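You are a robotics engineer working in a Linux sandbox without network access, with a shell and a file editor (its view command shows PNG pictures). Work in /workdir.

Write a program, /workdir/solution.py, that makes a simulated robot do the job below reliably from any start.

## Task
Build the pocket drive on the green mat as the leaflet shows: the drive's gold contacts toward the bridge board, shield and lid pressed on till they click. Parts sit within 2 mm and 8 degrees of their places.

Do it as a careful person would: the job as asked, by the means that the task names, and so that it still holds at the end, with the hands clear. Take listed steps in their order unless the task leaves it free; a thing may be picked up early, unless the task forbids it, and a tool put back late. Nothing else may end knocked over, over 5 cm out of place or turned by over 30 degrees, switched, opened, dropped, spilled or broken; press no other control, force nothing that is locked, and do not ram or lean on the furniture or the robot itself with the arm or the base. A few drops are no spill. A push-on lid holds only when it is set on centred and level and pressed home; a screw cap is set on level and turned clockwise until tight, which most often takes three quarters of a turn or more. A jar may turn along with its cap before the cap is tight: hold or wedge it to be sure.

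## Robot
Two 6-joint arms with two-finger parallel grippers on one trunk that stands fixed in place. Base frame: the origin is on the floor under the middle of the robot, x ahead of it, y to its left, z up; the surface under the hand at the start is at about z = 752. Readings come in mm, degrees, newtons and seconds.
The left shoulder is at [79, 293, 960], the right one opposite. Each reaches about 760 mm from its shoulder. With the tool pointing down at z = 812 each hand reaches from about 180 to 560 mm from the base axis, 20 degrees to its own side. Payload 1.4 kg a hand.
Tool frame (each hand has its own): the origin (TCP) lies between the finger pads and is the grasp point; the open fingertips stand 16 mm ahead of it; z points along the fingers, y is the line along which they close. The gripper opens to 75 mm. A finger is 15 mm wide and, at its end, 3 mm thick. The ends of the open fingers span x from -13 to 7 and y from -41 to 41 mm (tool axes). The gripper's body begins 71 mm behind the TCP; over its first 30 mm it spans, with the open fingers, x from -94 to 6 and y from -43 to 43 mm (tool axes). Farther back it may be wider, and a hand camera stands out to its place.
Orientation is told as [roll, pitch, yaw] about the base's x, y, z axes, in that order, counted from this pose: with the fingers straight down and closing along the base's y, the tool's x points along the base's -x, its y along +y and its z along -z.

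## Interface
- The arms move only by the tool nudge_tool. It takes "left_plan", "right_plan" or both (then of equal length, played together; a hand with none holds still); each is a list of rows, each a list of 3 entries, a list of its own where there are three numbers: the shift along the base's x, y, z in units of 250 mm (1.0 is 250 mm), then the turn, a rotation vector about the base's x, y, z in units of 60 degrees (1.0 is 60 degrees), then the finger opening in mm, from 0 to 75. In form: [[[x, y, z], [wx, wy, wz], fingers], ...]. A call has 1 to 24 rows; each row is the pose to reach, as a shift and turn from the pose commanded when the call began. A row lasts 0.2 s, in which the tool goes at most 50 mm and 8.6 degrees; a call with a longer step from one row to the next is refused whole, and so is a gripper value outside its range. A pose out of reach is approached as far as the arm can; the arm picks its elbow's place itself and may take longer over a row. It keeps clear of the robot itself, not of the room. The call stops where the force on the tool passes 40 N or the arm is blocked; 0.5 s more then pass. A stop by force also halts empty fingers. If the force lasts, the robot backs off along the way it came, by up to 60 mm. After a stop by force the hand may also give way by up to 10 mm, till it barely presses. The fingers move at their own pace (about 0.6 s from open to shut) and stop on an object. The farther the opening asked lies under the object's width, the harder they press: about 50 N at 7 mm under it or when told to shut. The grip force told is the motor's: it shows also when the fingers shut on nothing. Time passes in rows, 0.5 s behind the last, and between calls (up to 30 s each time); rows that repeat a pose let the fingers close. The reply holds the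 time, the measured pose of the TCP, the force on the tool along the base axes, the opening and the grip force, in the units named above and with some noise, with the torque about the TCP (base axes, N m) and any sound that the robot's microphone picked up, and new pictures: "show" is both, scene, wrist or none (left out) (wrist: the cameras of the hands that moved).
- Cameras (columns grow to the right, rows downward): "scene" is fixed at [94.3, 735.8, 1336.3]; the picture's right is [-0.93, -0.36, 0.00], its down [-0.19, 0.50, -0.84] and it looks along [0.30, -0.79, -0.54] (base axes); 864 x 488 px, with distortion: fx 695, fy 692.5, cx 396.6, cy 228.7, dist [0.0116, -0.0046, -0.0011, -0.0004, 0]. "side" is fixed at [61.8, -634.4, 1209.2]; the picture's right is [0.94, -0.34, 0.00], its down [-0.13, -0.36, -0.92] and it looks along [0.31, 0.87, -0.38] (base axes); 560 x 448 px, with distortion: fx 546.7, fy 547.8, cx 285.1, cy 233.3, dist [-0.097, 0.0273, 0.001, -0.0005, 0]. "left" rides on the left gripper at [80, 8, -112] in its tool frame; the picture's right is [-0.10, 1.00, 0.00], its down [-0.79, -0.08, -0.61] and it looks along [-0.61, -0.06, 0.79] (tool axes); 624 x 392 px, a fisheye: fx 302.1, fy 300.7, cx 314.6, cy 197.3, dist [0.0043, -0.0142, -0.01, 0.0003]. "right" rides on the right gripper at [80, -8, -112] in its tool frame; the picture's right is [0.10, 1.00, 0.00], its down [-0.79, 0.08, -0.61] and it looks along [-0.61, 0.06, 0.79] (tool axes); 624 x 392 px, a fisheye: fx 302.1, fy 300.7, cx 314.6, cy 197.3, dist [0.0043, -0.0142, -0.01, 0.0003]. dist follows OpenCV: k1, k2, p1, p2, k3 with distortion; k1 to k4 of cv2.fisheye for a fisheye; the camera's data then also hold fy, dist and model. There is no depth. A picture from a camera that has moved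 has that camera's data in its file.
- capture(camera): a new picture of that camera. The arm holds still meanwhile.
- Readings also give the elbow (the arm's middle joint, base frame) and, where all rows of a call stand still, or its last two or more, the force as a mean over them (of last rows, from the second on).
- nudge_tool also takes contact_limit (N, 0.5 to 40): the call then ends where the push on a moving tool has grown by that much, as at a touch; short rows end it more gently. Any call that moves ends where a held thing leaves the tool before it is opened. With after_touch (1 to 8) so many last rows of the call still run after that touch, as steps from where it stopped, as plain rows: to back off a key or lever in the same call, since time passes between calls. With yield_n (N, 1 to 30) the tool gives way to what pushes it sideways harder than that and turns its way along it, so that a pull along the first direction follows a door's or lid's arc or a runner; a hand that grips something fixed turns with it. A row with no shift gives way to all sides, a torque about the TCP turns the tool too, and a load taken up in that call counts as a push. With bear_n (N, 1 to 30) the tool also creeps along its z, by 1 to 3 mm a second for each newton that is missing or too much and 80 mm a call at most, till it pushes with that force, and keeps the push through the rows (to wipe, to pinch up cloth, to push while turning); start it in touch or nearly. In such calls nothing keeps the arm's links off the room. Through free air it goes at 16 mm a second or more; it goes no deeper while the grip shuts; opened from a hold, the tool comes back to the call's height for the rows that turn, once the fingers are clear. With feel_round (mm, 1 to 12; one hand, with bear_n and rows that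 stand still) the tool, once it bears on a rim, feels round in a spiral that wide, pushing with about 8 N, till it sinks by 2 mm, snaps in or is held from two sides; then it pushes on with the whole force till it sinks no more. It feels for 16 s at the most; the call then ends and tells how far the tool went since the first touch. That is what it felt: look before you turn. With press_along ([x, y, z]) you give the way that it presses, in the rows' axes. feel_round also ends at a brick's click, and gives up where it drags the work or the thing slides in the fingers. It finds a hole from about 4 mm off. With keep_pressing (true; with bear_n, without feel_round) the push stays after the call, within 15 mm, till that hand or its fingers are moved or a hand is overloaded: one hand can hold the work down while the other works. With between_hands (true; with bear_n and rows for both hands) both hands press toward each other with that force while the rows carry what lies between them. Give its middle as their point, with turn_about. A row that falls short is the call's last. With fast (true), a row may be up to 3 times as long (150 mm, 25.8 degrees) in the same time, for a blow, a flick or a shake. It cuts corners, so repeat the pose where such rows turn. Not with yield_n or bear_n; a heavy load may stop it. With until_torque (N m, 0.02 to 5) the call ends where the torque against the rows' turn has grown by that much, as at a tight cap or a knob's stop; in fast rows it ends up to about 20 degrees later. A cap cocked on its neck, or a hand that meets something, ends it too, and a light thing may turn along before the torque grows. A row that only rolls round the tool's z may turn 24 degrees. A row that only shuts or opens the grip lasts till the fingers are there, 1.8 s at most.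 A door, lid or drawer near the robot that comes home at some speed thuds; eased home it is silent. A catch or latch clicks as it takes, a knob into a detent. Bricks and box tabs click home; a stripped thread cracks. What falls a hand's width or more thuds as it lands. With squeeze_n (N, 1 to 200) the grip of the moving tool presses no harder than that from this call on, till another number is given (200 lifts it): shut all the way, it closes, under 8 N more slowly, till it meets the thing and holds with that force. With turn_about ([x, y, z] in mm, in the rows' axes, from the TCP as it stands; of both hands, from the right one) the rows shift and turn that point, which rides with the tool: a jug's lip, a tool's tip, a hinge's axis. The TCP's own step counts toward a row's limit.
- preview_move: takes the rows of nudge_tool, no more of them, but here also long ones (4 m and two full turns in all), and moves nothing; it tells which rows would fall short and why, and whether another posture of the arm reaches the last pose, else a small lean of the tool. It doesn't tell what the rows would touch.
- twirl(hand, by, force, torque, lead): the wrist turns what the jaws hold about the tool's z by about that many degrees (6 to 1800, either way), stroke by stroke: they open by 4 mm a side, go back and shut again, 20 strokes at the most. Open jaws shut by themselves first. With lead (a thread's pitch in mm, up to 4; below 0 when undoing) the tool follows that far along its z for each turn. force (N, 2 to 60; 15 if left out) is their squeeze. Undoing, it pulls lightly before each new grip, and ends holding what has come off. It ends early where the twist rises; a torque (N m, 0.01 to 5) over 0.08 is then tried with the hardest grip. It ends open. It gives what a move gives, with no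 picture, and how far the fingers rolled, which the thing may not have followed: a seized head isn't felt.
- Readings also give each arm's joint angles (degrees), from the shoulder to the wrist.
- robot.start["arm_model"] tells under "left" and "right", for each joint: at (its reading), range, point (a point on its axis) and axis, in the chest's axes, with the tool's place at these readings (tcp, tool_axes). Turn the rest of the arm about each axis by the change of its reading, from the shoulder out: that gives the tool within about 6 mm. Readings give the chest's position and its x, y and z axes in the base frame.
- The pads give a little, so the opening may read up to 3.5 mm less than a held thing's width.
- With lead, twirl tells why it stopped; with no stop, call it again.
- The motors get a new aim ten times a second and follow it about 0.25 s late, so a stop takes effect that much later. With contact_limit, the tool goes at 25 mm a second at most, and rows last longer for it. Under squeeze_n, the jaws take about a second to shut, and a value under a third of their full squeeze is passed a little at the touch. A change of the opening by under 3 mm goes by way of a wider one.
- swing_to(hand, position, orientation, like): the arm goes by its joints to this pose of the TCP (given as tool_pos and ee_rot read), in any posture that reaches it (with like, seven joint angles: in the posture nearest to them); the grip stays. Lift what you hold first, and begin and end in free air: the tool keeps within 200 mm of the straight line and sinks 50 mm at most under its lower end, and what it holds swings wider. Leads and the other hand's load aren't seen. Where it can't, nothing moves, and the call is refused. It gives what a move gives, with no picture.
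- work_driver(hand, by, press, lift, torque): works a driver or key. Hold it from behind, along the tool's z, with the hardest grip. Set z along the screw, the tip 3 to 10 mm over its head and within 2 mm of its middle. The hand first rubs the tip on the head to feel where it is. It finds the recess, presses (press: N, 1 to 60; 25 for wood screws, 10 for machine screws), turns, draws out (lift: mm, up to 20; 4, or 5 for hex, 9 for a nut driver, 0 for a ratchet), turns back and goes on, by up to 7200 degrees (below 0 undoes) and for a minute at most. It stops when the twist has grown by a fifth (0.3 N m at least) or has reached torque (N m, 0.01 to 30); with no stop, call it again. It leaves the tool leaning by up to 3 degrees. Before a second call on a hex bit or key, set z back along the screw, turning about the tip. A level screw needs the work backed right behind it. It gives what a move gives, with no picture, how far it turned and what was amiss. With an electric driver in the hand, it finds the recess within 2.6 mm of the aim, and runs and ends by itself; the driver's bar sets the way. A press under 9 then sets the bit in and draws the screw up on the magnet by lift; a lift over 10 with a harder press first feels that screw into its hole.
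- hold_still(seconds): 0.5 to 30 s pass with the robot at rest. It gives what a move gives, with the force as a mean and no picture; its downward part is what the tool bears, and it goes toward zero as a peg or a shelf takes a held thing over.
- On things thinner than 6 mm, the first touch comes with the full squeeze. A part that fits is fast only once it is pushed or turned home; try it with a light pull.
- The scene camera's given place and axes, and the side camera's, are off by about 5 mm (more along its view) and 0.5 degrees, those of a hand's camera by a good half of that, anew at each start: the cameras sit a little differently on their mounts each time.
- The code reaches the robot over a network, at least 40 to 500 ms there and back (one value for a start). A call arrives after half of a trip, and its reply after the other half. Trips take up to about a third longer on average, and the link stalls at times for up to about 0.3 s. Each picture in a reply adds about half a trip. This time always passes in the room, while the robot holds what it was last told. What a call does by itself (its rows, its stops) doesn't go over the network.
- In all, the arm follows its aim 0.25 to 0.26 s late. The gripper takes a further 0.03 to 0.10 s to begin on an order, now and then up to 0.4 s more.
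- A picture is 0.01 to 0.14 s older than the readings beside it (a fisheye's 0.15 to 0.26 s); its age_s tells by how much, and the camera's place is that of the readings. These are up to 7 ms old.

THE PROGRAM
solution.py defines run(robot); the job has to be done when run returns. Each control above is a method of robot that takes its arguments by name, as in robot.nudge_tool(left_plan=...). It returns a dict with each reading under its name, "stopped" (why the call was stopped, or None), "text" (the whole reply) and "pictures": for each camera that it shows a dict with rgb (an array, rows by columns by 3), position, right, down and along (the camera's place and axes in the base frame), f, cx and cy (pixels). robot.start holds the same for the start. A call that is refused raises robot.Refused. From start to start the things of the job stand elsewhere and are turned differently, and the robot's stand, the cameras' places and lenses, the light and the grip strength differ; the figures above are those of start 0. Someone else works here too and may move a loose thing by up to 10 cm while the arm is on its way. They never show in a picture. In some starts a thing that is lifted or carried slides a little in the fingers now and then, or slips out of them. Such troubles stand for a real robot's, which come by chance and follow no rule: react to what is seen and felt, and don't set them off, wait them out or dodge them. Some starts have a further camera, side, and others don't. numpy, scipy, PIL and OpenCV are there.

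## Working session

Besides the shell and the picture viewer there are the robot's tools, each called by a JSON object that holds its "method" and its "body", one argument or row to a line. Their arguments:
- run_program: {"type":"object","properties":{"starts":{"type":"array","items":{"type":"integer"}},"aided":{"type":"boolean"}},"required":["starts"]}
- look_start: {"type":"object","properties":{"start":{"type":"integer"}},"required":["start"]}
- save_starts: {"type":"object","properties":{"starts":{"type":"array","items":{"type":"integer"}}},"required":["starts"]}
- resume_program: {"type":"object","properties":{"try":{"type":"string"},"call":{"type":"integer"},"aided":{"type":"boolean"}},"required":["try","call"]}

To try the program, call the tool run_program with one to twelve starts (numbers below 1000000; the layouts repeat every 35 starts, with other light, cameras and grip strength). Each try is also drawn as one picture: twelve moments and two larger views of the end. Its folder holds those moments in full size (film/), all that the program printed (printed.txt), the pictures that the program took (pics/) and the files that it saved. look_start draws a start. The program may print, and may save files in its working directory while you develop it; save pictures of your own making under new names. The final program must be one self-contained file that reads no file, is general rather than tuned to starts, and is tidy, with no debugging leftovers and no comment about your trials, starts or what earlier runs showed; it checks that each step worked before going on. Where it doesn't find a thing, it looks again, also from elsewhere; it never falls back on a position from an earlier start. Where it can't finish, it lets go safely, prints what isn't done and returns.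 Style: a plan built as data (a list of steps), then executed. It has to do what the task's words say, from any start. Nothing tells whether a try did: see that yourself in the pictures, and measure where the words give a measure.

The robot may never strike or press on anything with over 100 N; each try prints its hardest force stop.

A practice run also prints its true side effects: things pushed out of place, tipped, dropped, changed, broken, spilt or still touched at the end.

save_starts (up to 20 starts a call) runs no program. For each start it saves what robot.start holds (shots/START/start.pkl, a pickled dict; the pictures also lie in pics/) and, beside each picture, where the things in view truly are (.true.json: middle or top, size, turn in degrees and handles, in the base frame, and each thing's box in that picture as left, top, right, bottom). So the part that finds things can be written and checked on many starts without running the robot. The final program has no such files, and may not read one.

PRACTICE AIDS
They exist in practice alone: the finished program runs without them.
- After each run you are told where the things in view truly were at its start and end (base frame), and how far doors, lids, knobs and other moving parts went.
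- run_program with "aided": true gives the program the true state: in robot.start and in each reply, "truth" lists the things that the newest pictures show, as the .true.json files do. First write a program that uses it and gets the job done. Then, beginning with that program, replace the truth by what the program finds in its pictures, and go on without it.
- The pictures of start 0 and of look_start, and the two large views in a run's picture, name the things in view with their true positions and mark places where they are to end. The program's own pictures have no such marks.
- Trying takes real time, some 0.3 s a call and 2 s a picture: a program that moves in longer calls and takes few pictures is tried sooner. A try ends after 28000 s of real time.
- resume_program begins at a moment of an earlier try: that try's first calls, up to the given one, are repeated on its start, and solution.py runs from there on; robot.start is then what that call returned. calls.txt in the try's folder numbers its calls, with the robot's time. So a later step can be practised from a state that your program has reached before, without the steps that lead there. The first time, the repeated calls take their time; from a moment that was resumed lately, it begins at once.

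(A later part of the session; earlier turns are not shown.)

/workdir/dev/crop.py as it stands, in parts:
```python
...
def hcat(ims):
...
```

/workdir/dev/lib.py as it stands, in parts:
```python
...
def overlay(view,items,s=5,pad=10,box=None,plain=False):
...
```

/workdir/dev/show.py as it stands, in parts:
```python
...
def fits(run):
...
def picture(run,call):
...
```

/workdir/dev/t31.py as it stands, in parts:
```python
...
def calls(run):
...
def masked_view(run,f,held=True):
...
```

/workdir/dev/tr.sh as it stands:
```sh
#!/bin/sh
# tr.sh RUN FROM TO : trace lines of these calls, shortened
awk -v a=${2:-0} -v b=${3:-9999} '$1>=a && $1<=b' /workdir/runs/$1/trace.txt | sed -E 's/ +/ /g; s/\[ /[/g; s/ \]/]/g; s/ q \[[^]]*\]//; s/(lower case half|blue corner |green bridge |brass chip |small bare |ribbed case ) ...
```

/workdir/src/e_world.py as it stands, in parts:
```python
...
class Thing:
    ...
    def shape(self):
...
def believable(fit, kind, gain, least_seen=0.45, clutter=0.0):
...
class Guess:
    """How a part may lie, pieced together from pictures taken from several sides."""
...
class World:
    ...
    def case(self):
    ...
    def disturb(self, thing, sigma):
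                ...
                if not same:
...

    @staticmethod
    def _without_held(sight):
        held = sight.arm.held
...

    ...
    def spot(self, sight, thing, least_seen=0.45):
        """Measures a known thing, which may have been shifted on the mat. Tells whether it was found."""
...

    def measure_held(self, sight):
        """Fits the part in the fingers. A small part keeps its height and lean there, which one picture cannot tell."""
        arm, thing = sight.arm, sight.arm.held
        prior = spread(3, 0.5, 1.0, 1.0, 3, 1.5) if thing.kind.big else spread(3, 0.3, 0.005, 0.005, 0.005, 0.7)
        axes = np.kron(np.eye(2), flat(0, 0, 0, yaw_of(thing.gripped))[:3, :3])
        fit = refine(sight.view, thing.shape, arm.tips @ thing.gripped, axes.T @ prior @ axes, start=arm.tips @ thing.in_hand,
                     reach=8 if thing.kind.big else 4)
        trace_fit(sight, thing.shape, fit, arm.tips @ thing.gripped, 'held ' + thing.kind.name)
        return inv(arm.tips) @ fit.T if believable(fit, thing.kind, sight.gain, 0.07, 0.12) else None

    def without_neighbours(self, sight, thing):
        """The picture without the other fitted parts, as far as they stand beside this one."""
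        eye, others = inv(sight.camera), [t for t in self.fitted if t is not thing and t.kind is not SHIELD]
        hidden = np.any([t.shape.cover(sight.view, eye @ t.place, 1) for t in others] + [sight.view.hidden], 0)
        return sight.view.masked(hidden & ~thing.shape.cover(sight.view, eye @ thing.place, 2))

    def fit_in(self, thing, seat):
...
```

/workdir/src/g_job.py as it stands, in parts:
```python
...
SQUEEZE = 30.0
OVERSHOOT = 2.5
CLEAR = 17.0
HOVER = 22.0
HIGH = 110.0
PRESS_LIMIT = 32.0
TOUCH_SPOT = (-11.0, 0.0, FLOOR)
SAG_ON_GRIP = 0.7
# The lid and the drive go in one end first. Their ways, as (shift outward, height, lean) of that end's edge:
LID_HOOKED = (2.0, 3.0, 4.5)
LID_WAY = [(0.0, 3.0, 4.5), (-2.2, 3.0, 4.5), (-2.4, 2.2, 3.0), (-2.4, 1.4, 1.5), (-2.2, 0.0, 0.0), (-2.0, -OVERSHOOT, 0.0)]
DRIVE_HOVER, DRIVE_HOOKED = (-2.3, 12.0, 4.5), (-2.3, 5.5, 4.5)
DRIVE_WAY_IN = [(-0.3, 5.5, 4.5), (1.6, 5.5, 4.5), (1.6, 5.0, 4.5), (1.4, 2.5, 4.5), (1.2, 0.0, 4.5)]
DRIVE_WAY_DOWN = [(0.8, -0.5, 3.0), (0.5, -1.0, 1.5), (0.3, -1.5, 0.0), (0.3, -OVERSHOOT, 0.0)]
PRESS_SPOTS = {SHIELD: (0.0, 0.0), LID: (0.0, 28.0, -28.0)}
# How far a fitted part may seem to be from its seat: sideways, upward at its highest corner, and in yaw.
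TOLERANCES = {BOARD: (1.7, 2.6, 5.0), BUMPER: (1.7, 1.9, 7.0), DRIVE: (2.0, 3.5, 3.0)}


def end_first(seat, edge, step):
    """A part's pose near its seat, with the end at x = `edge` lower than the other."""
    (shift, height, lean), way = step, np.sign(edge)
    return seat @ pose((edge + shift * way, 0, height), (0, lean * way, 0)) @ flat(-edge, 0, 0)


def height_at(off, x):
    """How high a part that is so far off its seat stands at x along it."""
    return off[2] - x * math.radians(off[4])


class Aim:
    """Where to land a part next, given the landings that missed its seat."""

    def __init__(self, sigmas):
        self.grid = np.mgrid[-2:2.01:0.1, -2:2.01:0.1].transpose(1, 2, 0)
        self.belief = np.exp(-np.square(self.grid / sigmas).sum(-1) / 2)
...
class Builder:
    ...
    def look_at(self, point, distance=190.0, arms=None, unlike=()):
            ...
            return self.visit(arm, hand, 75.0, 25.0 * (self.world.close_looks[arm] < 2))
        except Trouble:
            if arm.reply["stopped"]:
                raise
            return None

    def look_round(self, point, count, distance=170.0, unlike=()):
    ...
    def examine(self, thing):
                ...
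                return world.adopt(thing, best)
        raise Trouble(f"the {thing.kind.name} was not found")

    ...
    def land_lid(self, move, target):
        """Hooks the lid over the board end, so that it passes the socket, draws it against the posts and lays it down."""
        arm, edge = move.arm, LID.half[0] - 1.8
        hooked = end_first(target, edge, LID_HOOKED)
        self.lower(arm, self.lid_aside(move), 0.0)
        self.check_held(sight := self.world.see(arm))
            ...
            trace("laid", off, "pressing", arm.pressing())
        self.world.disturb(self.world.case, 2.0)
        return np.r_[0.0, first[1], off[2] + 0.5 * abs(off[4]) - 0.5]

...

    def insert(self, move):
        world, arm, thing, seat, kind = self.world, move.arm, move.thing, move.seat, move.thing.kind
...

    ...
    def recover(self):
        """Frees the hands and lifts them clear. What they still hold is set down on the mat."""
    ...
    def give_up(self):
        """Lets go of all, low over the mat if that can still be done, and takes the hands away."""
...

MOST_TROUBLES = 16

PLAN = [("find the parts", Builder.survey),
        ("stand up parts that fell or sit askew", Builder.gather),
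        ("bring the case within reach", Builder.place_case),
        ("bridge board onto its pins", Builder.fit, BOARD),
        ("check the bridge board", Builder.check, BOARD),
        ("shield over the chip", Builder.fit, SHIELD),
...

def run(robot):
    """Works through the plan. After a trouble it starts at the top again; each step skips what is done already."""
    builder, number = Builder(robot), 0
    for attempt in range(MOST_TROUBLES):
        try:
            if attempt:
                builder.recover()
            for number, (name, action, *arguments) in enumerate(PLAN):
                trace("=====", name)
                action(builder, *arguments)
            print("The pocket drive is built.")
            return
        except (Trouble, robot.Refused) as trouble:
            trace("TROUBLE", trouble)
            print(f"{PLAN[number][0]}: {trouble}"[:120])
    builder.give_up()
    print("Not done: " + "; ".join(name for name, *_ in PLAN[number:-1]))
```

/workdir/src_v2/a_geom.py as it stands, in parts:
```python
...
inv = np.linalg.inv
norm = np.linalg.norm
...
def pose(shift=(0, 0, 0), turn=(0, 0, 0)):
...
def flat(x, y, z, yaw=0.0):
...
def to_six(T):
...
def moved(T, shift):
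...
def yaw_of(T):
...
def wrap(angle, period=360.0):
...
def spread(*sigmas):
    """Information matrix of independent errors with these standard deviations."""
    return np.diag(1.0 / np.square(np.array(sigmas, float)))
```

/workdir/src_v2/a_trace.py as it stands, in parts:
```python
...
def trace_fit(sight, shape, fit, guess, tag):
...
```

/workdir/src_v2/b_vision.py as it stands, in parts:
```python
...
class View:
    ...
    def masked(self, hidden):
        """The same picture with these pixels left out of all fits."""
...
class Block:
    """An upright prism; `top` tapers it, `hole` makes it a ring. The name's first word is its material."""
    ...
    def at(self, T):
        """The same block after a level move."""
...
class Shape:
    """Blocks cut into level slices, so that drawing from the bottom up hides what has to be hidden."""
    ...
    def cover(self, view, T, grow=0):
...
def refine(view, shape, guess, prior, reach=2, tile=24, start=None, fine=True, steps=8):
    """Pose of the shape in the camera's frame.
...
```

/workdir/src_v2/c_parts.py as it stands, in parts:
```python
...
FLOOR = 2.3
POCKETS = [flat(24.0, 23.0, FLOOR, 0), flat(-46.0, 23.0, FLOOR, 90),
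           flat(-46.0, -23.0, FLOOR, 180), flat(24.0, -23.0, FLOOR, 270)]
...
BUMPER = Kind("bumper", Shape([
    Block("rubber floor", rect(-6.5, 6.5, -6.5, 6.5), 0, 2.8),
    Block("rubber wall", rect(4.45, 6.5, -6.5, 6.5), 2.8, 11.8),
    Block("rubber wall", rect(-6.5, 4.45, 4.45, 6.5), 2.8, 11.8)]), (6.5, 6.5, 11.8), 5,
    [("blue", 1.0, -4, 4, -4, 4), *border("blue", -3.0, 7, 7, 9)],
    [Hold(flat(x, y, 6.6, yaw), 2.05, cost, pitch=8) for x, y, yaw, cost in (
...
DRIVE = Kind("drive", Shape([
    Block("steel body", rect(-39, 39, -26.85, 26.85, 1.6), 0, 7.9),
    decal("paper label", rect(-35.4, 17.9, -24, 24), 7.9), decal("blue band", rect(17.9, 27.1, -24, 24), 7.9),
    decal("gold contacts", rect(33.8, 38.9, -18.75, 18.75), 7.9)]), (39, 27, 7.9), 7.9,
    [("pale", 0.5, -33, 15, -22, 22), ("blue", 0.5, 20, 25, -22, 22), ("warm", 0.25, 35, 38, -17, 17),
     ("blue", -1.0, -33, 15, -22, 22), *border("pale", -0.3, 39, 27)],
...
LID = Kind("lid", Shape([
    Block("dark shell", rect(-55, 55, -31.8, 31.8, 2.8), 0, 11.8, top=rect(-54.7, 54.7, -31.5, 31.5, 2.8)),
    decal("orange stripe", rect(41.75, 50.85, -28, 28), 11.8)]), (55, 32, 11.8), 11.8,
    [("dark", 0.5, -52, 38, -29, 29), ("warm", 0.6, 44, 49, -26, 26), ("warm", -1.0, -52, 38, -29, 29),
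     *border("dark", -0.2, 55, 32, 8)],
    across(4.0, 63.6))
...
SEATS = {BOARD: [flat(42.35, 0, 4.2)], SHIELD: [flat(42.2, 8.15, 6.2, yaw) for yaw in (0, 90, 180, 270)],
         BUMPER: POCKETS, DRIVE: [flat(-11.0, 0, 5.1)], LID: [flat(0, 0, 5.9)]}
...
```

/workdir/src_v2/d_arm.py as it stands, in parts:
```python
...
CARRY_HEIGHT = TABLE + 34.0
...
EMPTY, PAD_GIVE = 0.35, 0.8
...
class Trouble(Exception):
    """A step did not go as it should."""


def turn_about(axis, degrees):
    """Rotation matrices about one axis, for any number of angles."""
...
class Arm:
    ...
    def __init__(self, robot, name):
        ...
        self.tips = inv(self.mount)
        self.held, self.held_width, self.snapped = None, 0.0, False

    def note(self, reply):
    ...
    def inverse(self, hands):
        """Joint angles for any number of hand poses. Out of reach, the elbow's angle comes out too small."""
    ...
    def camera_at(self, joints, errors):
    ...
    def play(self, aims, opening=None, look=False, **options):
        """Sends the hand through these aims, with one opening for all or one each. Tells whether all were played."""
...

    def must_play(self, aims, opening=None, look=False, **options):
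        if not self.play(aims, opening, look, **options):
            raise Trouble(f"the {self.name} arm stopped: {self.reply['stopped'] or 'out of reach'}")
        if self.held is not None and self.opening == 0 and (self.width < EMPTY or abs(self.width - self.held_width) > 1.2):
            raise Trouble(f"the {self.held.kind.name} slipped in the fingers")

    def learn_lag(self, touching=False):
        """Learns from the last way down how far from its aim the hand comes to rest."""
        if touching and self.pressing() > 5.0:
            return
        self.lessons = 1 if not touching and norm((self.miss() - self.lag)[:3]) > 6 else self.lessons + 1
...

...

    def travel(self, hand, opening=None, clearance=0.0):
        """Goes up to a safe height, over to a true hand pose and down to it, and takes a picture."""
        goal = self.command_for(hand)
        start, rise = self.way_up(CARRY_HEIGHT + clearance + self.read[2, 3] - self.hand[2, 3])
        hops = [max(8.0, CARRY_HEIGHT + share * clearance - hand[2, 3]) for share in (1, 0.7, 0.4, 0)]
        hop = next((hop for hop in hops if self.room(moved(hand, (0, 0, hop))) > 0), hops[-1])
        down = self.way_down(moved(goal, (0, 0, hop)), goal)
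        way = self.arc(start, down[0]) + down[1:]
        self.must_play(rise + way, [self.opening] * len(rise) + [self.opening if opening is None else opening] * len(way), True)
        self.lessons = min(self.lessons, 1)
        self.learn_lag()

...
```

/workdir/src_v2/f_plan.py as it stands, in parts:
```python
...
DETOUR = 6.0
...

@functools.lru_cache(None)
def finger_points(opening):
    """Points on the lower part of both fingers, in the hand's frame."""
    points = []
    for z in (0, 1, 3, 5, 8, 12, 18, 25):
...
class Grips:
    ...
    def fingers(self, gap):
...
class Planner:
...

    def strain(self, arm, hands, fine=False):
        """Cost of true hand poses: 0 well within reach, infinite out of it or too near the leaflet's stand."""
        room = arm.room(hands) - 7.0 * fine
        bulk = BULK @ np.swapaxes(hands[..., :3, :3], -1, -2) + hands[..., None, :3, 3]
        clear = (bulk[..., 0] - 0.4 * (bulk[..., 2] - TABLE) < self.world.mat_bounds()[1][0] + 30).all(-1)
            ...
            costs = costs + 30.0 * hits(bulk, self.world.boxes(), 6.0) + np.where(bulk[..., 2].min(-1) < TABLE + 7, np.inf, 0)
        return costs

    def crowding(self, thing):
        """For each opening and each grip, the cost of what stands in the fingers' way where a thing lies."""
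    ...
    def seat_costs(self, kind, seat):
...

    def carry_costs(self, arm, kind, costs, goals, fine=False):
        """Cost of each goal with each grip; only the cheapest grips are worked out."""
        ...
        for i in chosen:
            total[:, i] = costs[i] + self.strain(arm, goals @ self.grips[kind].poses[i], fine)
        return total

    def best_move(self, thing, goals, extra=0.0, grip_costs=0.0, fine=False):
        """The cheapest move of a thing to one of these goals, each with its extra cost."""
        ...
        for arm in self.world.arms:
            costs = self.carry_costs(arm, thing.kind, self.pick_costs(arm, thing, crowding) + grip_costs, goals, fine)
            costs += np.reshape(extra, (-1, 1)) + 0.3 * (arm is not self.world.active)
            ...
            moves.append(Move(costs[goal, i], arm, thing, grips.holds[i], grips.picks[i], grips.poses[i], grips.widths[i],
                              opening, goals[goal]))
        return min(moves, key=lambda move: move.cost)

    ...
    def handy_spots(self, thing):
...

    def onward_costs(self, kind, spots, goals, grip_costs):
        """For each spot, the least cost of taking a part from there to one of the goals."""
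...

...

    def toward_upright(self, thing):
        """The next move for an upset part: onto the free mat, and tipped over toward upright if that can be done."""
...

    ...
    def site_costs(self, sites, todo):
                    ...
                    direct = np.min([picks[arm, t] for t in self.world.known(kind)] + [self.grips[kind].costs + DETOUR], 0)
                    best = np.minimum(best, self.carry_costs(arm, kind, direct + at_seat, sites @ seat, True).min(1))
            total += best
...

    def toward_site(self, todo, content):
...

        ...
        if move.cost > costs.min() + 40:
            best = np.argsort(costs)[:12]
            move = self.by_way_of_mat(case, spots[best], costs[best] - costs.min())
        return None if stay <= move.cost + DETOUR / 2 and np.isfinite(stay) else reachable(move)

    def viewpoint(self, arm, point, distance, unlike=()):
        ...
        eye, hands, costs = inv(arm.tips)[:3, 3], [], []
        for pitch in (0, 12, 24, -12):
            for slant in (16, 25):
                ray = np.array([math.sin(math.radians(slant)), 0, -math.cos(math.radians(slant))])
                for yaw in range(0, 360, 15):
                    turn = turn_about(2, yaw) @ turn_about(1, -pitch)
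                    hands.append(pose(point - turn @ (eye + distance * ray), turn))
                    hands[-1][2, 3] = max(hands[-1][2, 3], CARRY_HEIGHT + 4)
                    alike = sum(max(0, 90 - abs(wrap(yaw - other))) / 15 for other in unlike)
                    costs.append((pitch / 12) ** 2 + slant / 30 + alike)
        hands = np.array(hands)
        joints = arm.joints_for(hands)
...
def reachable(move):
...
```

```bash
cd /workdir && ls runs/021_start8 | head -20; cat runs/021_start8/printed.txt; cd dev; V='truth|update' ./tr.sh 021_start8 336 345 | head -50; python - <<'E'
from t31 import *
C=calls('021_start8')
for n in (345,383,384,385,386,387):
    tr=C[n]['reply'].get('truth') or []
    print(n,[(t['name'][-8:],t['centre'],t['foot_top_z'],t['tilt'],t['yaw']) for t in tr if math.dist(t['centre'][:2],(381,99))<62])
E
```

```text
calls.pkl
calls.txt
film
film.png
fits.pkl
pics
printed.txt
solution.py
trace.txt
bumper 2 into its pocket: the right arm stopped: out of reach
bumper 3 into its pocket: the right arm stopped: out of reach
bumper 3 into its pocket: the right arm stopped: out of reach
drive between the bumpers, contacts toward the board: the drive does not go into its place
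drive between the bumpers, contacts toward the board: the drive does not go into its place
The pocket drive is built.
336 . l 1092.20 [382.1 87.3 769. -94.2] miss [2.1 1.2 2.7] F [0.2 -1.2 3.2] w 53.70 26.70 PIC 
336 held drive [0.32 0.25 0.73 1.69 -4. 0.14] 0.33 0.89
336 drive hover -39 [3.35 2.18 -4.74 -0.51 1.33 -0.56]
337 . l 1096.10 [381.7 92. 773.3 -93.4] miss [2.2 1.8 1.4] F [0. 0.5 0.1] w 53.70 25.60 PIC 
337 held drive [-0.24 0.09 1.75 1.26 -2.66 0.22] 0.34 0.89
337 drive hover -39 [-1.8 1.49 0.91 -0.35 1.6 0.47]
338 . l 1099.50 [379.8 90.7 772.7 -93.9] miss [0.9 1.3 1.4] F [0. 0. 0.1] w 53.70 26.60 PIC 
338 held drive [0.3 0.29 0.73 2.01 -3.97 0.29] 0.33 0.89
338 drive hover -39 [-0.01 -0.07 -0.86 0.85 -1.44 0.08]
339 . l 1101.80 [380.6 91.7 766.8 -93.8] miss [1.5 1.9 1.] F [-0.4 1.2 0.3] w 53.70 26.80 PIC 
339 held drive [0.36 0.23 0.65 1.75 -4.04 0.2] 0.36 0.89
339 hooked [2.35 0.97 8.33 0.55 -5.96 0.06] 4.27 pressing -0.46
340 . l 1104.80 [379.6 93.2 761.9 -93.7] miss [0. -0.4 1.9] F [-1.6 0.6 1.6] w 53.70 26.00 PIC 
340 held drive [0.16 0.23 1.03 1.36 -3.62 0.08] 0.40 0.89
340 slid in [0.53 -0.43 3.59 -0.94 -4.61 0.08] 0.45 6.73 pressing 0.51
341 . l 1108.00 [379.2 93.2 756.8 -93.6] miss [-0.6 0.9 3.8] F [-2.6 0.9 7.8] w 53.70 26.40 PIC 
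341 held drive [-0. 0.09 1.54 1.28 -2.26 -0.03] 0.38 0.89
341 laid [0.5 -0.62 0.87 -0.43 1.11 -0.12] pressing 2.31
342 . l 1111.20 [379.7 93.6 757.9 -93.5] miss [-0.5 1.6 1.5] F [-2.8 1.4 2.] w 59.40 0.00 
343 . l 1112.30 [380. 92.3 772.3 -93.5] miss [-0.2 0.5 -2.1] F [1.4 0.3 -1.] w 59.20 0.00 
343 ===== check the drive
344 . l 1115.60 [378.2 61.4 794.3 -75.2] miss [-0.8 0.8 1.1] F [0.6 0.4 0.6] w 74.90 0.00 PIC 
344 view drive (0 0 1) [-0.01 -0.03 -0.08 -1.27 -1.32 -0.28] 0.48 True
344 checked drive [-0.02 -0.03 -0.07 -1.25 -1.31 -0.28] 1.41 False
345 . l 1121.50 [413.9 93.9 795.2 14.9] miss [-0.1 -0.3 1.9] F [-0.7 0.6 0.4] w 74.90 0.00 PIC 
345 view drive (0 0 1) [-0.32 -0.72 2.48 -2.21 1.36 0.33] 0.46 True
345 checked drive [-0.34 -0.29 1.41 -1.28 0.57 0.06] 2.40 True
345 ===== lid on
345 move left lid [-40. -0.38 7.36 6.26 -37.96 -2.16] [414. -54. 752. -0. -0. -120.] 48.03 False
345 [('ase half', [382.0, 97.0, 758.0], [752.0, 764.0], 0, -95.0), ('r bumper', [363.0, 145.0, 761.0], [754.0, 767.0], 0, 85.0), ('r bumper', [357.0, 75.0, 761.0], [754.0, 767.0], 0, 175.0), ('r bumper', [409.0, 141.0, 761.0], [754.0, 767.0], 0, -5.0), ('r bumper', [403.0, 71.0, 761.0], [754.0, 767.0], 0, -95.0), ('ge board', [378.0, 54.0, 761.0], [756.0, 765.0], 0, -95.0), ('re drive', [383.0, 108.0, 762.0], [758.0, 766.0], 0, -95.0), ('p shield', [386.0, 54.0, 761.0], [758.0, 765.0], 0, 175.0)]
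383 [('ase half', [381.0, 100.0, 758.0], [752.0, 764.0], 0, -95.0), ('r bumper', [362.0, 149.0, 761.0], [754.0, 767.0], 0, 85.0), ('r bumper', [355.0, 78.0, 761.0], [754.0, 767.0], 0, 175.0), ('r bumper', [408.0, 144.0, 761.0], [754.0, 767.0], 0, -5.0), ('r bumper', [401.0, 74.0, 761.0], [754.0, 767.0], 0, -95.0), ('ge board', [376.0, 58.0, 761.0], [756.0, 765.0], 0, -95.0), ('re drive', [381.0, 112.0, 762.0], [758.0, 766.0], 0, -95.0), ('p shield', [384.0, 58.0, 761.0], [758.0, 765.0], 0, 175.0), ('case lid', [380.0, 100.0, 765.0], [759.0, 771.0], 0, -95.0)]
384 [('ase half', [381.0, 100.0, 758.0], [752.0, 764.0], 0, -95.0), ('r bumper', [362.0, 148.0, 761.0], [754.0, 767.0], 0, 85.0), ('r bumper', [355.0, 78.0, 761.0], [754.0, 767.0], 0, 175.0), ('r bumper', [408.0, 144.0, 761.0], [754.0, 767.0], 0, -5.0), ('r bumper', [401.0, 74.0, 761.0], [754.0, 767.0], 0, -95.0), ('ge board', [376.0, 58.0, 761.0], [756.0, 765.0], 0, -95.0), ('re drive', [382.0, 112.0, 762.0], [758.0, 766.0], 0, -95.0), ('p shield', [384.0, 58.0, 761.0], [758.0, 765.0], 0, 175.0), ('case lid', [380.0, 100.0, 765.0], [759.0, 771.0], 0, -95.0)]
385 [('ase half', [381.0, 100.0, 758.0], [752.0, 764.0], 0, -95.0), ('r bumper', [362.0, 148.0, 761.0], [754.0, 767.0], 0, 85.0), ('r bumper', [355.0, 78.0, 761.0], [754.0, 767.0], 0, 175.0), ('r bumper', [408.0, 144.0, 761.0], [754.0, 767.0], 0, -5.0), ('r bumper', [401.0, 74.0, 761.0], [754.0, 767.0], 0, -95.0), ('ge board', [376.0, 58.0, 761.0], [756.0, 765.0], 0, -95.0), ('re drive', [382.0, 112.0, 762.0], [758.0, 766.0], 0, -95.0), ('p shield', [384.0, 58.0, 761.0], [758.0, 765.0], 0, 175.0), ('case lid', [380.0, 100.0, 765.0], [759.0, 771.0], 0, -95.0)]
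386 [('ase half', [381.0, 100.0, 758.0], [752.0, 764.0], 0, -95.0), ('r bumper', [362.0, 148.0, 761.0], [754.0, 767.0], 0, 85.0), ('r bumper', [355.0, 78.0, 761.0], [754.0, 767.0], 0, 175.0), ('r bumper', [408.0, 144.0, 761.0], [754.0, 767.0], 0, -5.0), ('r bumper', [401.0, 74.0, 761.0], [754.0, 767.0], 0, -95.0), ('ge board', [376.0, 58.0, 761.0], [756.0, 765.0], 0, -95.0), ('re drive', [382.0, 112.0, 762.0], [758.0, 766.0], 0, -95.0), ('p shield', [384.0, 58.0, 761.0], [758.0, 765.0], 0, 175.0), ('case lid', [380.0, 100.0, 765.0], [759.0, 771.0], 0, -95.0)]
387 [('ase half', [381.0, 100.0, 758.0], [752.0, 764.0], 0, -95.0), ('r bumper', [362.0, 148.0, 761.0], [754.0, 767.0], 0, 85.0), ('r bumper', [355.0, 78.0, 761.0], [754.0, 767.0], 0, 175.0), ('r bumper', [408.0, 144.0, 761.0], [754.0, 767.0], 0, -5.0), ('r bumper', [401.0, 74.0, 761.0], [754.0, 767.0], 0, -95.0), ('ge board', [376.0, 58.0, 761.0], [756.0, 765.0], 0, -95.0), ('re drive', [382.0, 112.0, 762.0], [758.0, 766.0], 0, -95.0), ('p shield', [384.0, 58.0, 761.0], [758.0, 765.0], 0, 175.0), ('case lid', [380.0, 100.0, 765.0], [759.0, 771.0], 0, -95.0)]
```

```bash
cd /workdir/dev && cat > t62.py <<'E'
from t31 import *
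import sys
def bumpers(run,ns):
    F=[f for f in fits(run) if f['tag']=='measure case' and f['T'] is not None and f['call'] in ns]
    gs={i:Guess(BUMPER,BUMPER.shape,P,1.5,0.1) for i,P in enumerate(POCKETS)}
    ims=[]
    for f in F:
        v=masked_view(run,f); T=f['T']
        drive=DRIVE.shape.cover(v,T@SEATS[DRIVE][0],0)
        for i,g in gs.items():
            walls=Shape(BUMPER.shape.blocks[1:]+[b.at(inv(POCKETS[i])@SEATS[DRIVE][0]) for b in []])
            top=Shape([Block('rubber wall',b.outline,10.2,11.8) for b in BUMPER.shape.blocks[1:]])
            m=~top.cover(v,T@POCKETS[i],4)
            fit=refine(v.masked(m),walls,T@POCKETS[i],spread(1,1,.1,.1,.1,3),reach=2)
            if fit: print(run,f['call'],i,(inv(T)@fit.T)[:3,3]-POCKETS[i][:3,3],round(to_six(inv(T@POCKETS[i])@fit.T)[5],1),round(fit.misfit,2))
        ims.append(overlay(v,[(Shape([b.at(P) for P in POCKETS for b in BUMPER.shape.blocks[1:]]),T)],4))
    return ims
trace=lambda *a:None
ims=bumpers('021_start8',(344,345))
cv2.imwrite('/workdir/view/s1.png',hcat(ims))
bumpers('021_start17',(147,148)); bumpers('021_start9',(139,140))
E
python t62.py
```

```text
021_start8 344 0 [-0.46 -0.67 -0.  ] -0.5 0.71
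021_start8 344 1 [-0.3 -0.2  0. ] 0.6 0.71
021_start8 344 2 [ 0.12  0.08 -0.  ] 0.2 0.55
021_start8 344 3 [-0.15  0.41  0.  ] -1.0 0.72
021_start8 345 0 [ 0.4 -0.3  0. ] 1.2 0.63
021_start8 345 1 [ 0.03 -0.53  0.  ] 0.6 0.7
021_start8 345 2 [-0.08 -0.13  0.  ] -0.4 0.73
021_start8 345 3 [0.51 0.22 0.  ] -0.4 0.61
021_start17 147 0 [ 0.   -0.02  0.  ] -0.2 0.66
021_start17 147 1 [ 0.06 -0.15  0.  ] 1.0 0.66
021_start17 147 2 [-0.09 -0.06  0.  ] -1.3 0.82
021_start17 147 3 [ 0.24 -0.15 -0.  ] -0.0 0.73
021_start17 148 0 [0.66 0.04 0.  ] 2.5 0.81
021_start17 148 1 [ 0.22 -0.57 -0.  ] -0.9 0.72
021_start17 148 2 [-0.1  -0.05  0.  ] -0.5 0.75
021_start17 148 3 [-0.08  0.01 -0.  ] -1.6 0.63
021_start9 139 0 [0.19 0.42 0.  ] 0.0 0.73
021_start9 139 1 [ 0.17  0.04 -0.  ] 0.7 0.78
021_start9 139 2 [ 0.22  0.32 -0.  ] -1.5 0.81
021_start9 139 3 [0.23 0.42 0.  ] -0.2 0.7
021_start9 140 0 [-0.5  -0.28  0.  ] -0.2 0.69
021_start9 140 1 [ 0.75 -1.3  -0.01] 0.3 0.43
021_start9 140 2 [-0.19  0.03  0.  ] 0.2 0.75
021_start9 140 3 [-0.16  0.19  0.  ] -1.5 0.64
```

View /workdir/view/s1.png

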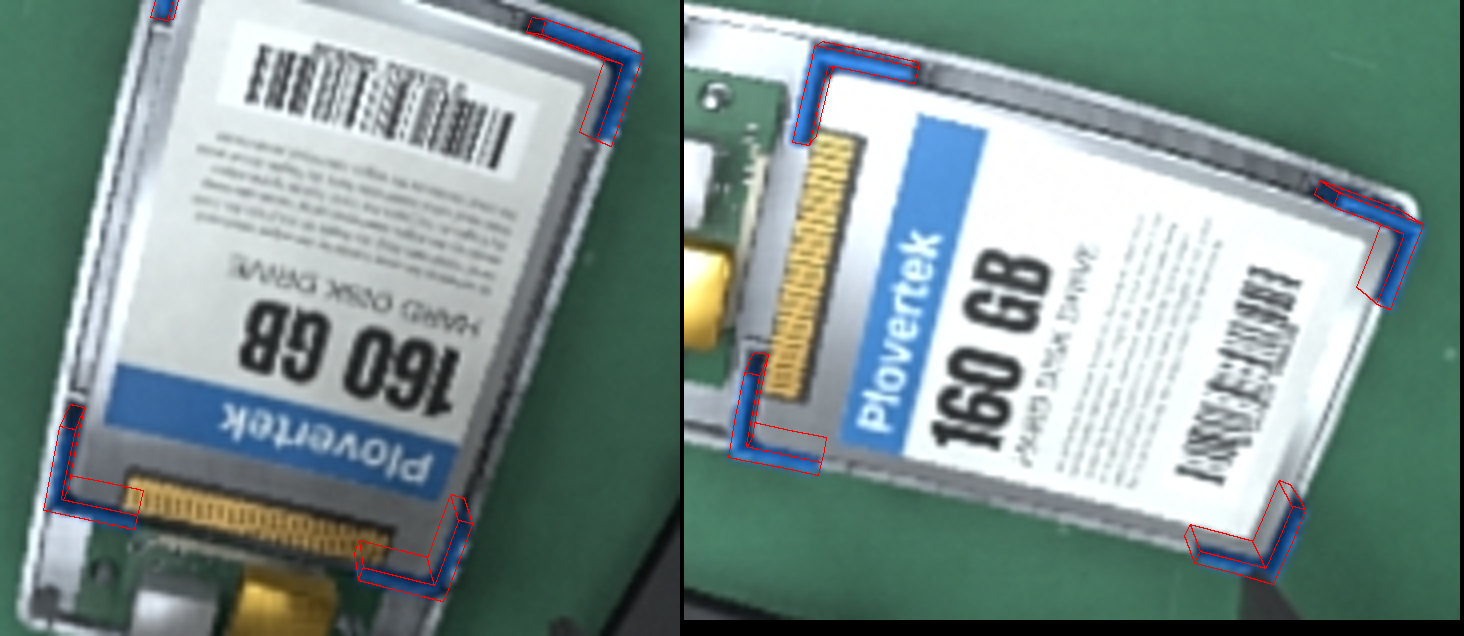

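```bash
cd /workdir && cp -r src src_v3 && python - <<'E'
import re
def sub(path, old, new, count=1):
    s=open(path).read()
    assert s.count(old)>=1, (path, old)
    assert count!=1 or s.count(old)==1, (path, old, s.count(old))
    open(path,'w').write(s.replace(old,new))

# (a) held parts
sub('src/a_geom.py','''    return np.diag(1.0 / np.square(np.array(sigmas, float)))
''','''    return np.diag(1.0 / np.square(np.array(sigmas, float)))


def seen_from(T, info):
    """An information matrix on small moves in one frame, for small moves of what has the pose T in that frame."""
    change = np.kron(np.eye(2), T[:3, :3])
    change[:3, 3:] = np.radians(np.cross(T[:3, 3], T[:3, :3].T).T)
    return change.T @ info @ change
''')
s=open('src/e_world.py').read()
a=s.index('    def measure_held'); b=s.index('    def without_neighbours')
s=s[:a]+'''    def measure_held(self, sight):
        """Fits the part in the fingers. A small part keeps its height and lean there, which one picture cannot tell."""
        arm, thing, fit = sight.arm, sight.arm.held, None
        if thing.kind.big:
            prior, reaches = seen_from(thing.gripped, spread(2, 0.4, 0.8, 0.7, 3, 1)), (1, 4, 8)
        else:
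            prior, reaches = seen_from(flat(0, 0, 0, yaw_of(thing.gripped)), spread(3, 0.3, 0.005, 0.005, 0.005, 0.7)), (4,)
        for reach in reaches:
            if reach < 8 or fit is None or fit.misfit > 0.42:
                other = refine(sight.view, thing.shape, arm.tips @ thing.gripped, prior, reach, start=arm.tips @ thing.in_hand)
                if fit is None or (other is not None and other.misfit < fit.misfit - 0.005 * reach):
                    fit = other
        trace_fit(sight, thing.shape, fit, arm.tips @ thing.gripped, 'held ' + thing.kind.name)
        return inv(arm.tips) @ fit.T if believable(fit, thing.kind, sight.gain, 0.07, 0.12) else None

'''+s[b:]
open('src/e_world.py','w').write(s)

# (b) stations; move the ways of the big parts to the planner's file
s=open('src/g_job.py').read()
a=s.index('# The lid and the drive go in one end first'); b=s.index('PRESS_SPOTS =')
s=s[:a]+s[b:]
s=s.replace('OVERSHOOT = 2.5\n','').replace('TOUCH_SPOT = (-11.0, 0.0, FLOOR)\n','')
a=s.index('def end_first'); b=s.index('def height_at')
s=s[:a]+s[b:]
a=s.index('    @staticmethod\n    def lid_aside'); b=s.index('    def insert')
s=s[:a]+s[b:]
s=s.replace('self.lid_aside(move)','lid_aside(move.seat, move.grip)')
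s=s.replace('arm, edge = move.arm, LID.half[0] - 1.8\n','arm, edge = move.arm, LID_EDGE\n')
s=s.replace('self.world.disturb(self.world.case, 2.0)\n        return np.r_[0.0, first','self.world.disturb(self.world.case, 3.0)\n        return np.r_[0.0, first')
s=s.replace('''"""Hooks the lid over the board end, so that it passes the socket, draws it against the posts and lays it down."""''',
 '''"""Hooks the lid over the board end and lays it down. Drawn against the posts, it squares the case up to itself."""''')
open('src/g_job.py','w').write(s)
sub('src/f_plan.py','''

@functools.lru_cache(None)
def finger_points''','''
OVERSHOOT = 2.5
TOUCH_SPOT = (-11.0, 0.0, FLOOR)
# The lid and the drive go in one end first. Their ways, as (shift outward, height, lean) of that end's edge:
LID_EDGE, LID_HOOKED = 53.2, (2.0, 3.0, 4.5)
LID_WAY = [(0.0, 3.0, 4.5), (-2.2, 3.0, 4.5), (-4.5, 3.0, 4.5), (-5.0, 2.2, 3.0), (-5.0, 1.4, 1.5), (-4.8, 0.0, 0.0),
           (-4.6, -OVERSHOOT, 0.0)]
DRIVE_HOVER, DRIVE_HOOKED = (-2.3, 12.0, 4.5), (-2.3, 5.5, 4.5)
DRIVE_WAY_IN = [(-0.3, 5.5, 4.5), (1.6, 5.5, 4.5), (1.6, 5.0, 4.5), (1.4, 2.5, 4.5), (1.2, 0.0, 4.5)]
DRIVE_WAY_DOWN = [(0.8, -0.5, 3.0), (0.5, -1.0, 1.5), (0.3, -1.5, 0.0), (0.3, -OVERSHOOT, 0.0)]


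def end_first(seat, edge, step):
    """A part's pose near its seat, with the end at x = `edge` lower than the other."""
    (shift, height, lean), way = step, np.sign(edge)
    return seat @ pose((edge + shift * way, 0, height), (0, lean * way, 0)) @ flat(-edge, 0, 0)


def lid_aside(seat, grip):
    """A pose of the held lid from which the camera sees one end of the case."""
    return moved(seat, (0, 0, 14.0)) @ grip @ flat(24, 0, 0) @ inv(grip)


def stations(kind, seat, grip):
    """The poses in the case, besides its seat, that a part passes while it is fitted."""
    if kind is LID:
        return [lid_aside(seat, grip), end_first(seat, LID_EDGE, LID_HOOKED)]
    if kind is DRIVE:
        return [end_first(seat, edge * kind.half[0], DRIVE_HOOKED) for edge in (1, -1)]
    return [pose(TOUCH_SPOT, seat[:3, :3])]


@functools.lru_cache(None)
def finger_points''')
sub('src/f_plan.py','''    def strain(self, arm, hands, fine=False):
        """Cost of true hand poses: 0 well within reach, infinite out of it or too near the leaflet's stand."""
        room = arm.room(hands) - 7.0 * fine
''','''    def strain(self, arm, hands, margin=0.0):
        """Cost of true hand poses: 0 well within reach, infinite out of it or too near the leaflet's stand."""
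        room = arm.room(hands) - margin
''')
sub('src/f_plan.py','''        return costs

    def crowding''','''        shortfalls = sum((norm(hands[..., :3, 3] - T[:3, 3], axis=-1) < 20) & ((hands[..., :3, :3] * T[:3, :3]).sum((-1, -2)) > 2.95)
                         for T in arm.shortfalls)
        return costs + np.where(shortfalls > 1, np.inf, 15.0 * shortfalls)

    def goal_strain(self, arm, kind, goals, grips, seat=None):
        """Cost of holding a part at goals. If these are poses of a seat, the work round it has to be in reach too."""
        if seat is None:
            return self.strain(arm, goals @ grips)
        return np.max([self.strain(arm, goals @ grips, 7.0)]
                      + [self.strain(arm, goals @ (inv(seat) @ T @ grips)) for T in stations(kind, seat, grips)], 0)

    def crowding''')
sub('src/f_plan.py','def carry_costs(self, arm, kind, costs, goals, fine=False):','def carry_costs(self, arm, kind, costs, goals, seat=None):')
sub('src/f_plan.py','self.strain(arm, goals @ self.grips[kind].poses[i], fine)','self.goal_strain(arm, kind, goals, self.grips[kind].poses[i], seat)')
sub('src/f_plan.py','grip_costs=0.0, fine=False):','grip_costs=0.0, seat=None):')
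sub('src/f_plan.py','+ grip_costs, goals, fine)','+ grip_costs, goals, seat)')
sub('src/f_plan.py','opening, goals[goal]))','opening, goals[goal], seat))')
s=open('src/f_plan.py').read()
a=s.index('    def onward_costs'); b=s.index('    def toward_upright')
s=s[:a]+'''    def onward_costs(self, kind, spots, targets):
        """For each spot, the least cost of taking a part from there to one of the (goal, grip costs, seat) targets."""
        grips, best = self.grips[kind], np.full(len(spots), np.inf)
        for arm in self.world.arms:
            at_goal = np.min([grips.costs + costs + self.goal_strain(arm, kind, goal, grips.poses, seat)
                              for goal, costs, seat in targets], 0)
            best = np.minimum(best, self.carry_costs(arm, kind, at_goal, spots).min(1))
        return best

    def by_way_of_mat(self, thing, targets):
        """The move to a free spot from which the targets are best reached; failing that, to a handier spot."""
        spots, costs, unhandy = self.handy_spots(thing)
        onward = np.minimum(self.onward_costs(thing.kind, spots, targets), 30 + unhandy)
        move = self.best_move(thing, spots, costs + onward)
        move.cost, move.final = move.cost + DETOUR, False
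        return move

    def toward_seat(self, things, seats):
        """The next move that gets one of these things into one of these seats."""
        targets = [(self.world.case.place @ seat, self.seat_costs(things[0].kind, seat), seat) for seat in seats]
        moves = [self.best_move(thing, goal[None], 0.0, costs, seat) for thing in things for goal, costs, seat in targets]
        if min(move.cost for move in moves) > DETOUR + 1:
            moves += [self.by_way_of_mat(thing, targets) for thing in things]
        return reachable(min(moves, key=lambda move: move.cost))

'''+s[b:]
s=s.replace('direct + at_seat, sites @ seat, True)','direct + at_seat, sites @ seat, seat)')
s=s.replace('''            best = np.argsort(costs)[:12]
            move = self.by_way_of_mat(case, spots[best], costs[best] - costs.min())''','''            move = self.by_way_of_mat(case, [(spots[i], costs[i] - costs.min(), None) for i in np.argsort(costs)[:12]])''')
# (c) viewpoints
s=s.replace('''        for pitch in (0, 12, 24, -12):
            for slant in (16, 25):
                ray = np.array([math.sin(math.radians(slant)), 0, -math.cos(math.radians(slant))])
                for yaw in range(0, 360, 15):
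                    turn = turn_about(2, yaw) @ turn_about(1, -pitch)
                    hands.append(pose(point - turn @ (eye + distance * ray), turn))
                    hands[-1][2, 3] = max(hands[-1][2, 3], CARRY_HEIGHT + 4)
                    alike = sum(max(0, 90 - abs(wrap(yaw - other))) / 15 for other in unlike)
                    costs.append((pitch / 12) ** 2 + slant / 30 + alike)
''','''        leans = [*itertools.product((0, 12, 24, -12), (0,), (16, 25)), (36, 0, 16), (42, 0, 16)]
        leans += itertools.product((0, 18), (25, -25, 40, -40), (20,))
        for (pitch, roll, slant), yaw in itertools.product(leans, range(0, 360, 15)):
            ray = np.array([math.sin(math.radians(slant)), 0, -math.cos(math.radians(slant))])
            turn = turn_about(2, yaw) @ turn_about(0, roll) @ turn_about(1, -pitch)
            hands.append(pose(point - turn @ (eye + distance * ray), turn))
            hands[-1][2, 3] = max(hands[-1][2, 3], CARRY_HEIGHT + 4 + 0.6 * abs(roll))
            alike = sum(max(0, 90 - abs(wrap(yaw - other))) / 15 for other in unlike)
            costs.append((pitch / 12) ** 2 + (roll / 10) ** 2 + slant / 30 + alike)
''')
open('src/f_plan.py','w').write(s)

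sub('src/d_arm.py','''        self.held, self.held_width, self.snapped = None, 0.0, False
''','''        self.held, self.held_width, self.snapped, self.shortfalls = None, 0.0, False, []
''')
s=open('src/d_arm.py').read()
a=s.index('    def must_play'); b=s.index('    def learn_lag')
s=s[:a]+'''    def must_play(self, aims, opening=None, look=False, **options):
        if not self.play(aims, opening, look, **options):
            if self.reply["stopped"]:
                raise Trouble(f"the {self.name} arm stopped: {self.reply['stopped']}")
            self.shortfalls.append(self.camera_at(self.inverse(aims[-1]), self.errors) @ self.tips)
            raise OutOfReach(f"the {self.name} arm fell short of its aim")
        if self.held is not None and self.opening == 0 and (self.width < EMPTY or abs(self.width - self.held_width) > 1.2):
            raise Trouble(f"the {self.held.kind.name} slipped in the fingers")

'''+s[b:]
s=s.replace('''    """A step did not go as it should."""
''','''    """A step did not go as it should. Its weight tells how much of the patience it uses up."""
    weight = 1


class OutOfReach(Trouble):
    pass


class NotFound(Trouble):
    weight = 6
''')
s=s.replace('''    def travel(self, hand, opening=None, clearance=0.0):
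        """Goes up to a safe height, over to a true hand pose and down to it, and takes a picture."""
''','''    def travel(self, hand, opening=None, clearance=0.0):
        """Goes to a true hand pose and takes a picture. If the arm falls short on the way, it sets out once more."""
        try:
            self._go_over(hand, opening, clearance)
        except OutOfReach:
            self.shortfalls.pop()
            self._go_over(hand, opening, clearance)

    def _go_over(self, hand, opening, clearance):
''')
open('src/d_arm.py','w').write(s)
sub('src/g_job.py','''        except Trouble:
            if arm.reply["stopped"]:
                raise
            return None
''','''        except OutOfReach:
            return None
''')
sub('src/g_job.py','raise Trouble(f"the {thing.kind.name} was not found")','raise NotFound(f"the {thing.kind.name} was not found")')
s=open('src/g_job.py').read()
a=s.index('def run(robot)')
s=s[:a]+'''def run(robot):
    """Works through the plan. After a trouble it starts at the top again; each step skips what is done already."""
    builder, number, patience = Builder(robot), 0, PATIENCE
    while patience > 0:
        try:
            if patience < PATIENCE:
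                builder.recover()
            for number, (name, action, *arguments) in enumerate(PLAN):
                trace("=====", name)
                action(builder, *arguments)
            print("The pocket drive is built.")
            return
        except (Trouble, robot.Refused) as trouble:
            trace("TROUBLE", trouble)
            print(f"{PLAN[number][0]}: {trouble}"[:120])
            patience -= getattr(trouble, "weight", 1)
    builder.give_up()
    print("Not done: " + "; ".join(name for name, *_ in PLAN[number:-1]))
'''
s=s.replace('MOST_TROUBLES = 16','PATIENCE = 18')
open('src/g_job.py','w').write(s)
E
grep -n "fine" src/f_plan.py; cat dev/t25.py | head -60
```

```text
from t16 import *
class Fake: pass
def fake_world(s):
    T=truths(s); rb=Fake(); rb.start=st=pickle.load(open(f'/workdir/shots/{s}/start.pkl','rb'))
    w=World(rb)
    for c in ('scene','side'):
        v=View(st['pictures'][c]); g=mat_gain(v.rgb)
        if g is not None: w.map_mat(v,v.told,g,1.0)
    for a in w.arms:
        v=View(st['pictures'][a.name]); g=mat_gain(v.rgb)
        if g is not None: w.map_mat(v.masked(Shape(finger_blocks(75,True)).cover(v,a.tips,6)),v.told,g,1.0)
    lo,hi=w.mat_bounds(); hi[1]=min(hi[1],lo[1]+500)
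    w.green[:]=((w.plot.xy>lo)&(w.plot.xy<hi)).all(-1); w.bounds=None
    for t in T:
        if t['name'] in NAMES:
            k,z=NAMES[t['name']]; th=w.add(k,flat(*t['centre'][:2],ON_REST if k in ON_TRAY else TABLE,t['yaw']),2); th.measured=True
            if k is BOARD: w.fixtures=[(th.place@TRAY[0],TRAY[1])]
    return w
def desc(m):
    g=to_six(m.grip); return '%s%s(p%d,r%d,w%d,%.0f)'%(m.thing.kind.name[:2],m.arm.name[0].upper(),round(np.degrees(np.arcsin(m.grip[2,0]))),round(np.degrees(np.arcsin(m.pick[2,1]))),m.width,m.cost)+('' if m.seat is not None else '>%d,%d,%d'%(*m.goal[:2,3],yaw_of(m.goal)))
if __name__=='__main__':
  for s in map(int,sys.argv[1:]):
    w=fake_world(s); P=Planner(w); t0=time.time(); out=[]
    todo=[(k,SEATS[k]) for k in (BOARD,SHIELD)]+[(BUMPER,[p]) for p in POCKETS]+[(k,SEATS[k]) for k in (DRIVE,LID)]
    try:
        for i in range(4):
            m=P.toward_site(todo,False)
            if m is None: break
            out.append(desc(m)); w.put(w.case,m.goal,1,1); w.active=m.arm
        t1=time.time()-t0
        left=list(POCKETS)
        for k,seats in todo:
            for i in range(4):
                m=P.toward_seat([t for t in w.loose if t.kind is k],left if k is BUMPER else seats); out.append(desc(m)); w.active=m.arm
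                if m.seat is not None:
                    w.fit_in(m.thing,m.seat); left=[p for p in left if p is not m.seat]; break
                w.put(m.thing,m.goal,1,1)
            else: out.append('LOOP')
    except Trouble as e: out.append('TROUBLE '+str(e))
    print(s,' '.join(out),'%.0f/%.0fs'%(t1,time.time()-t0),flush=True)
```

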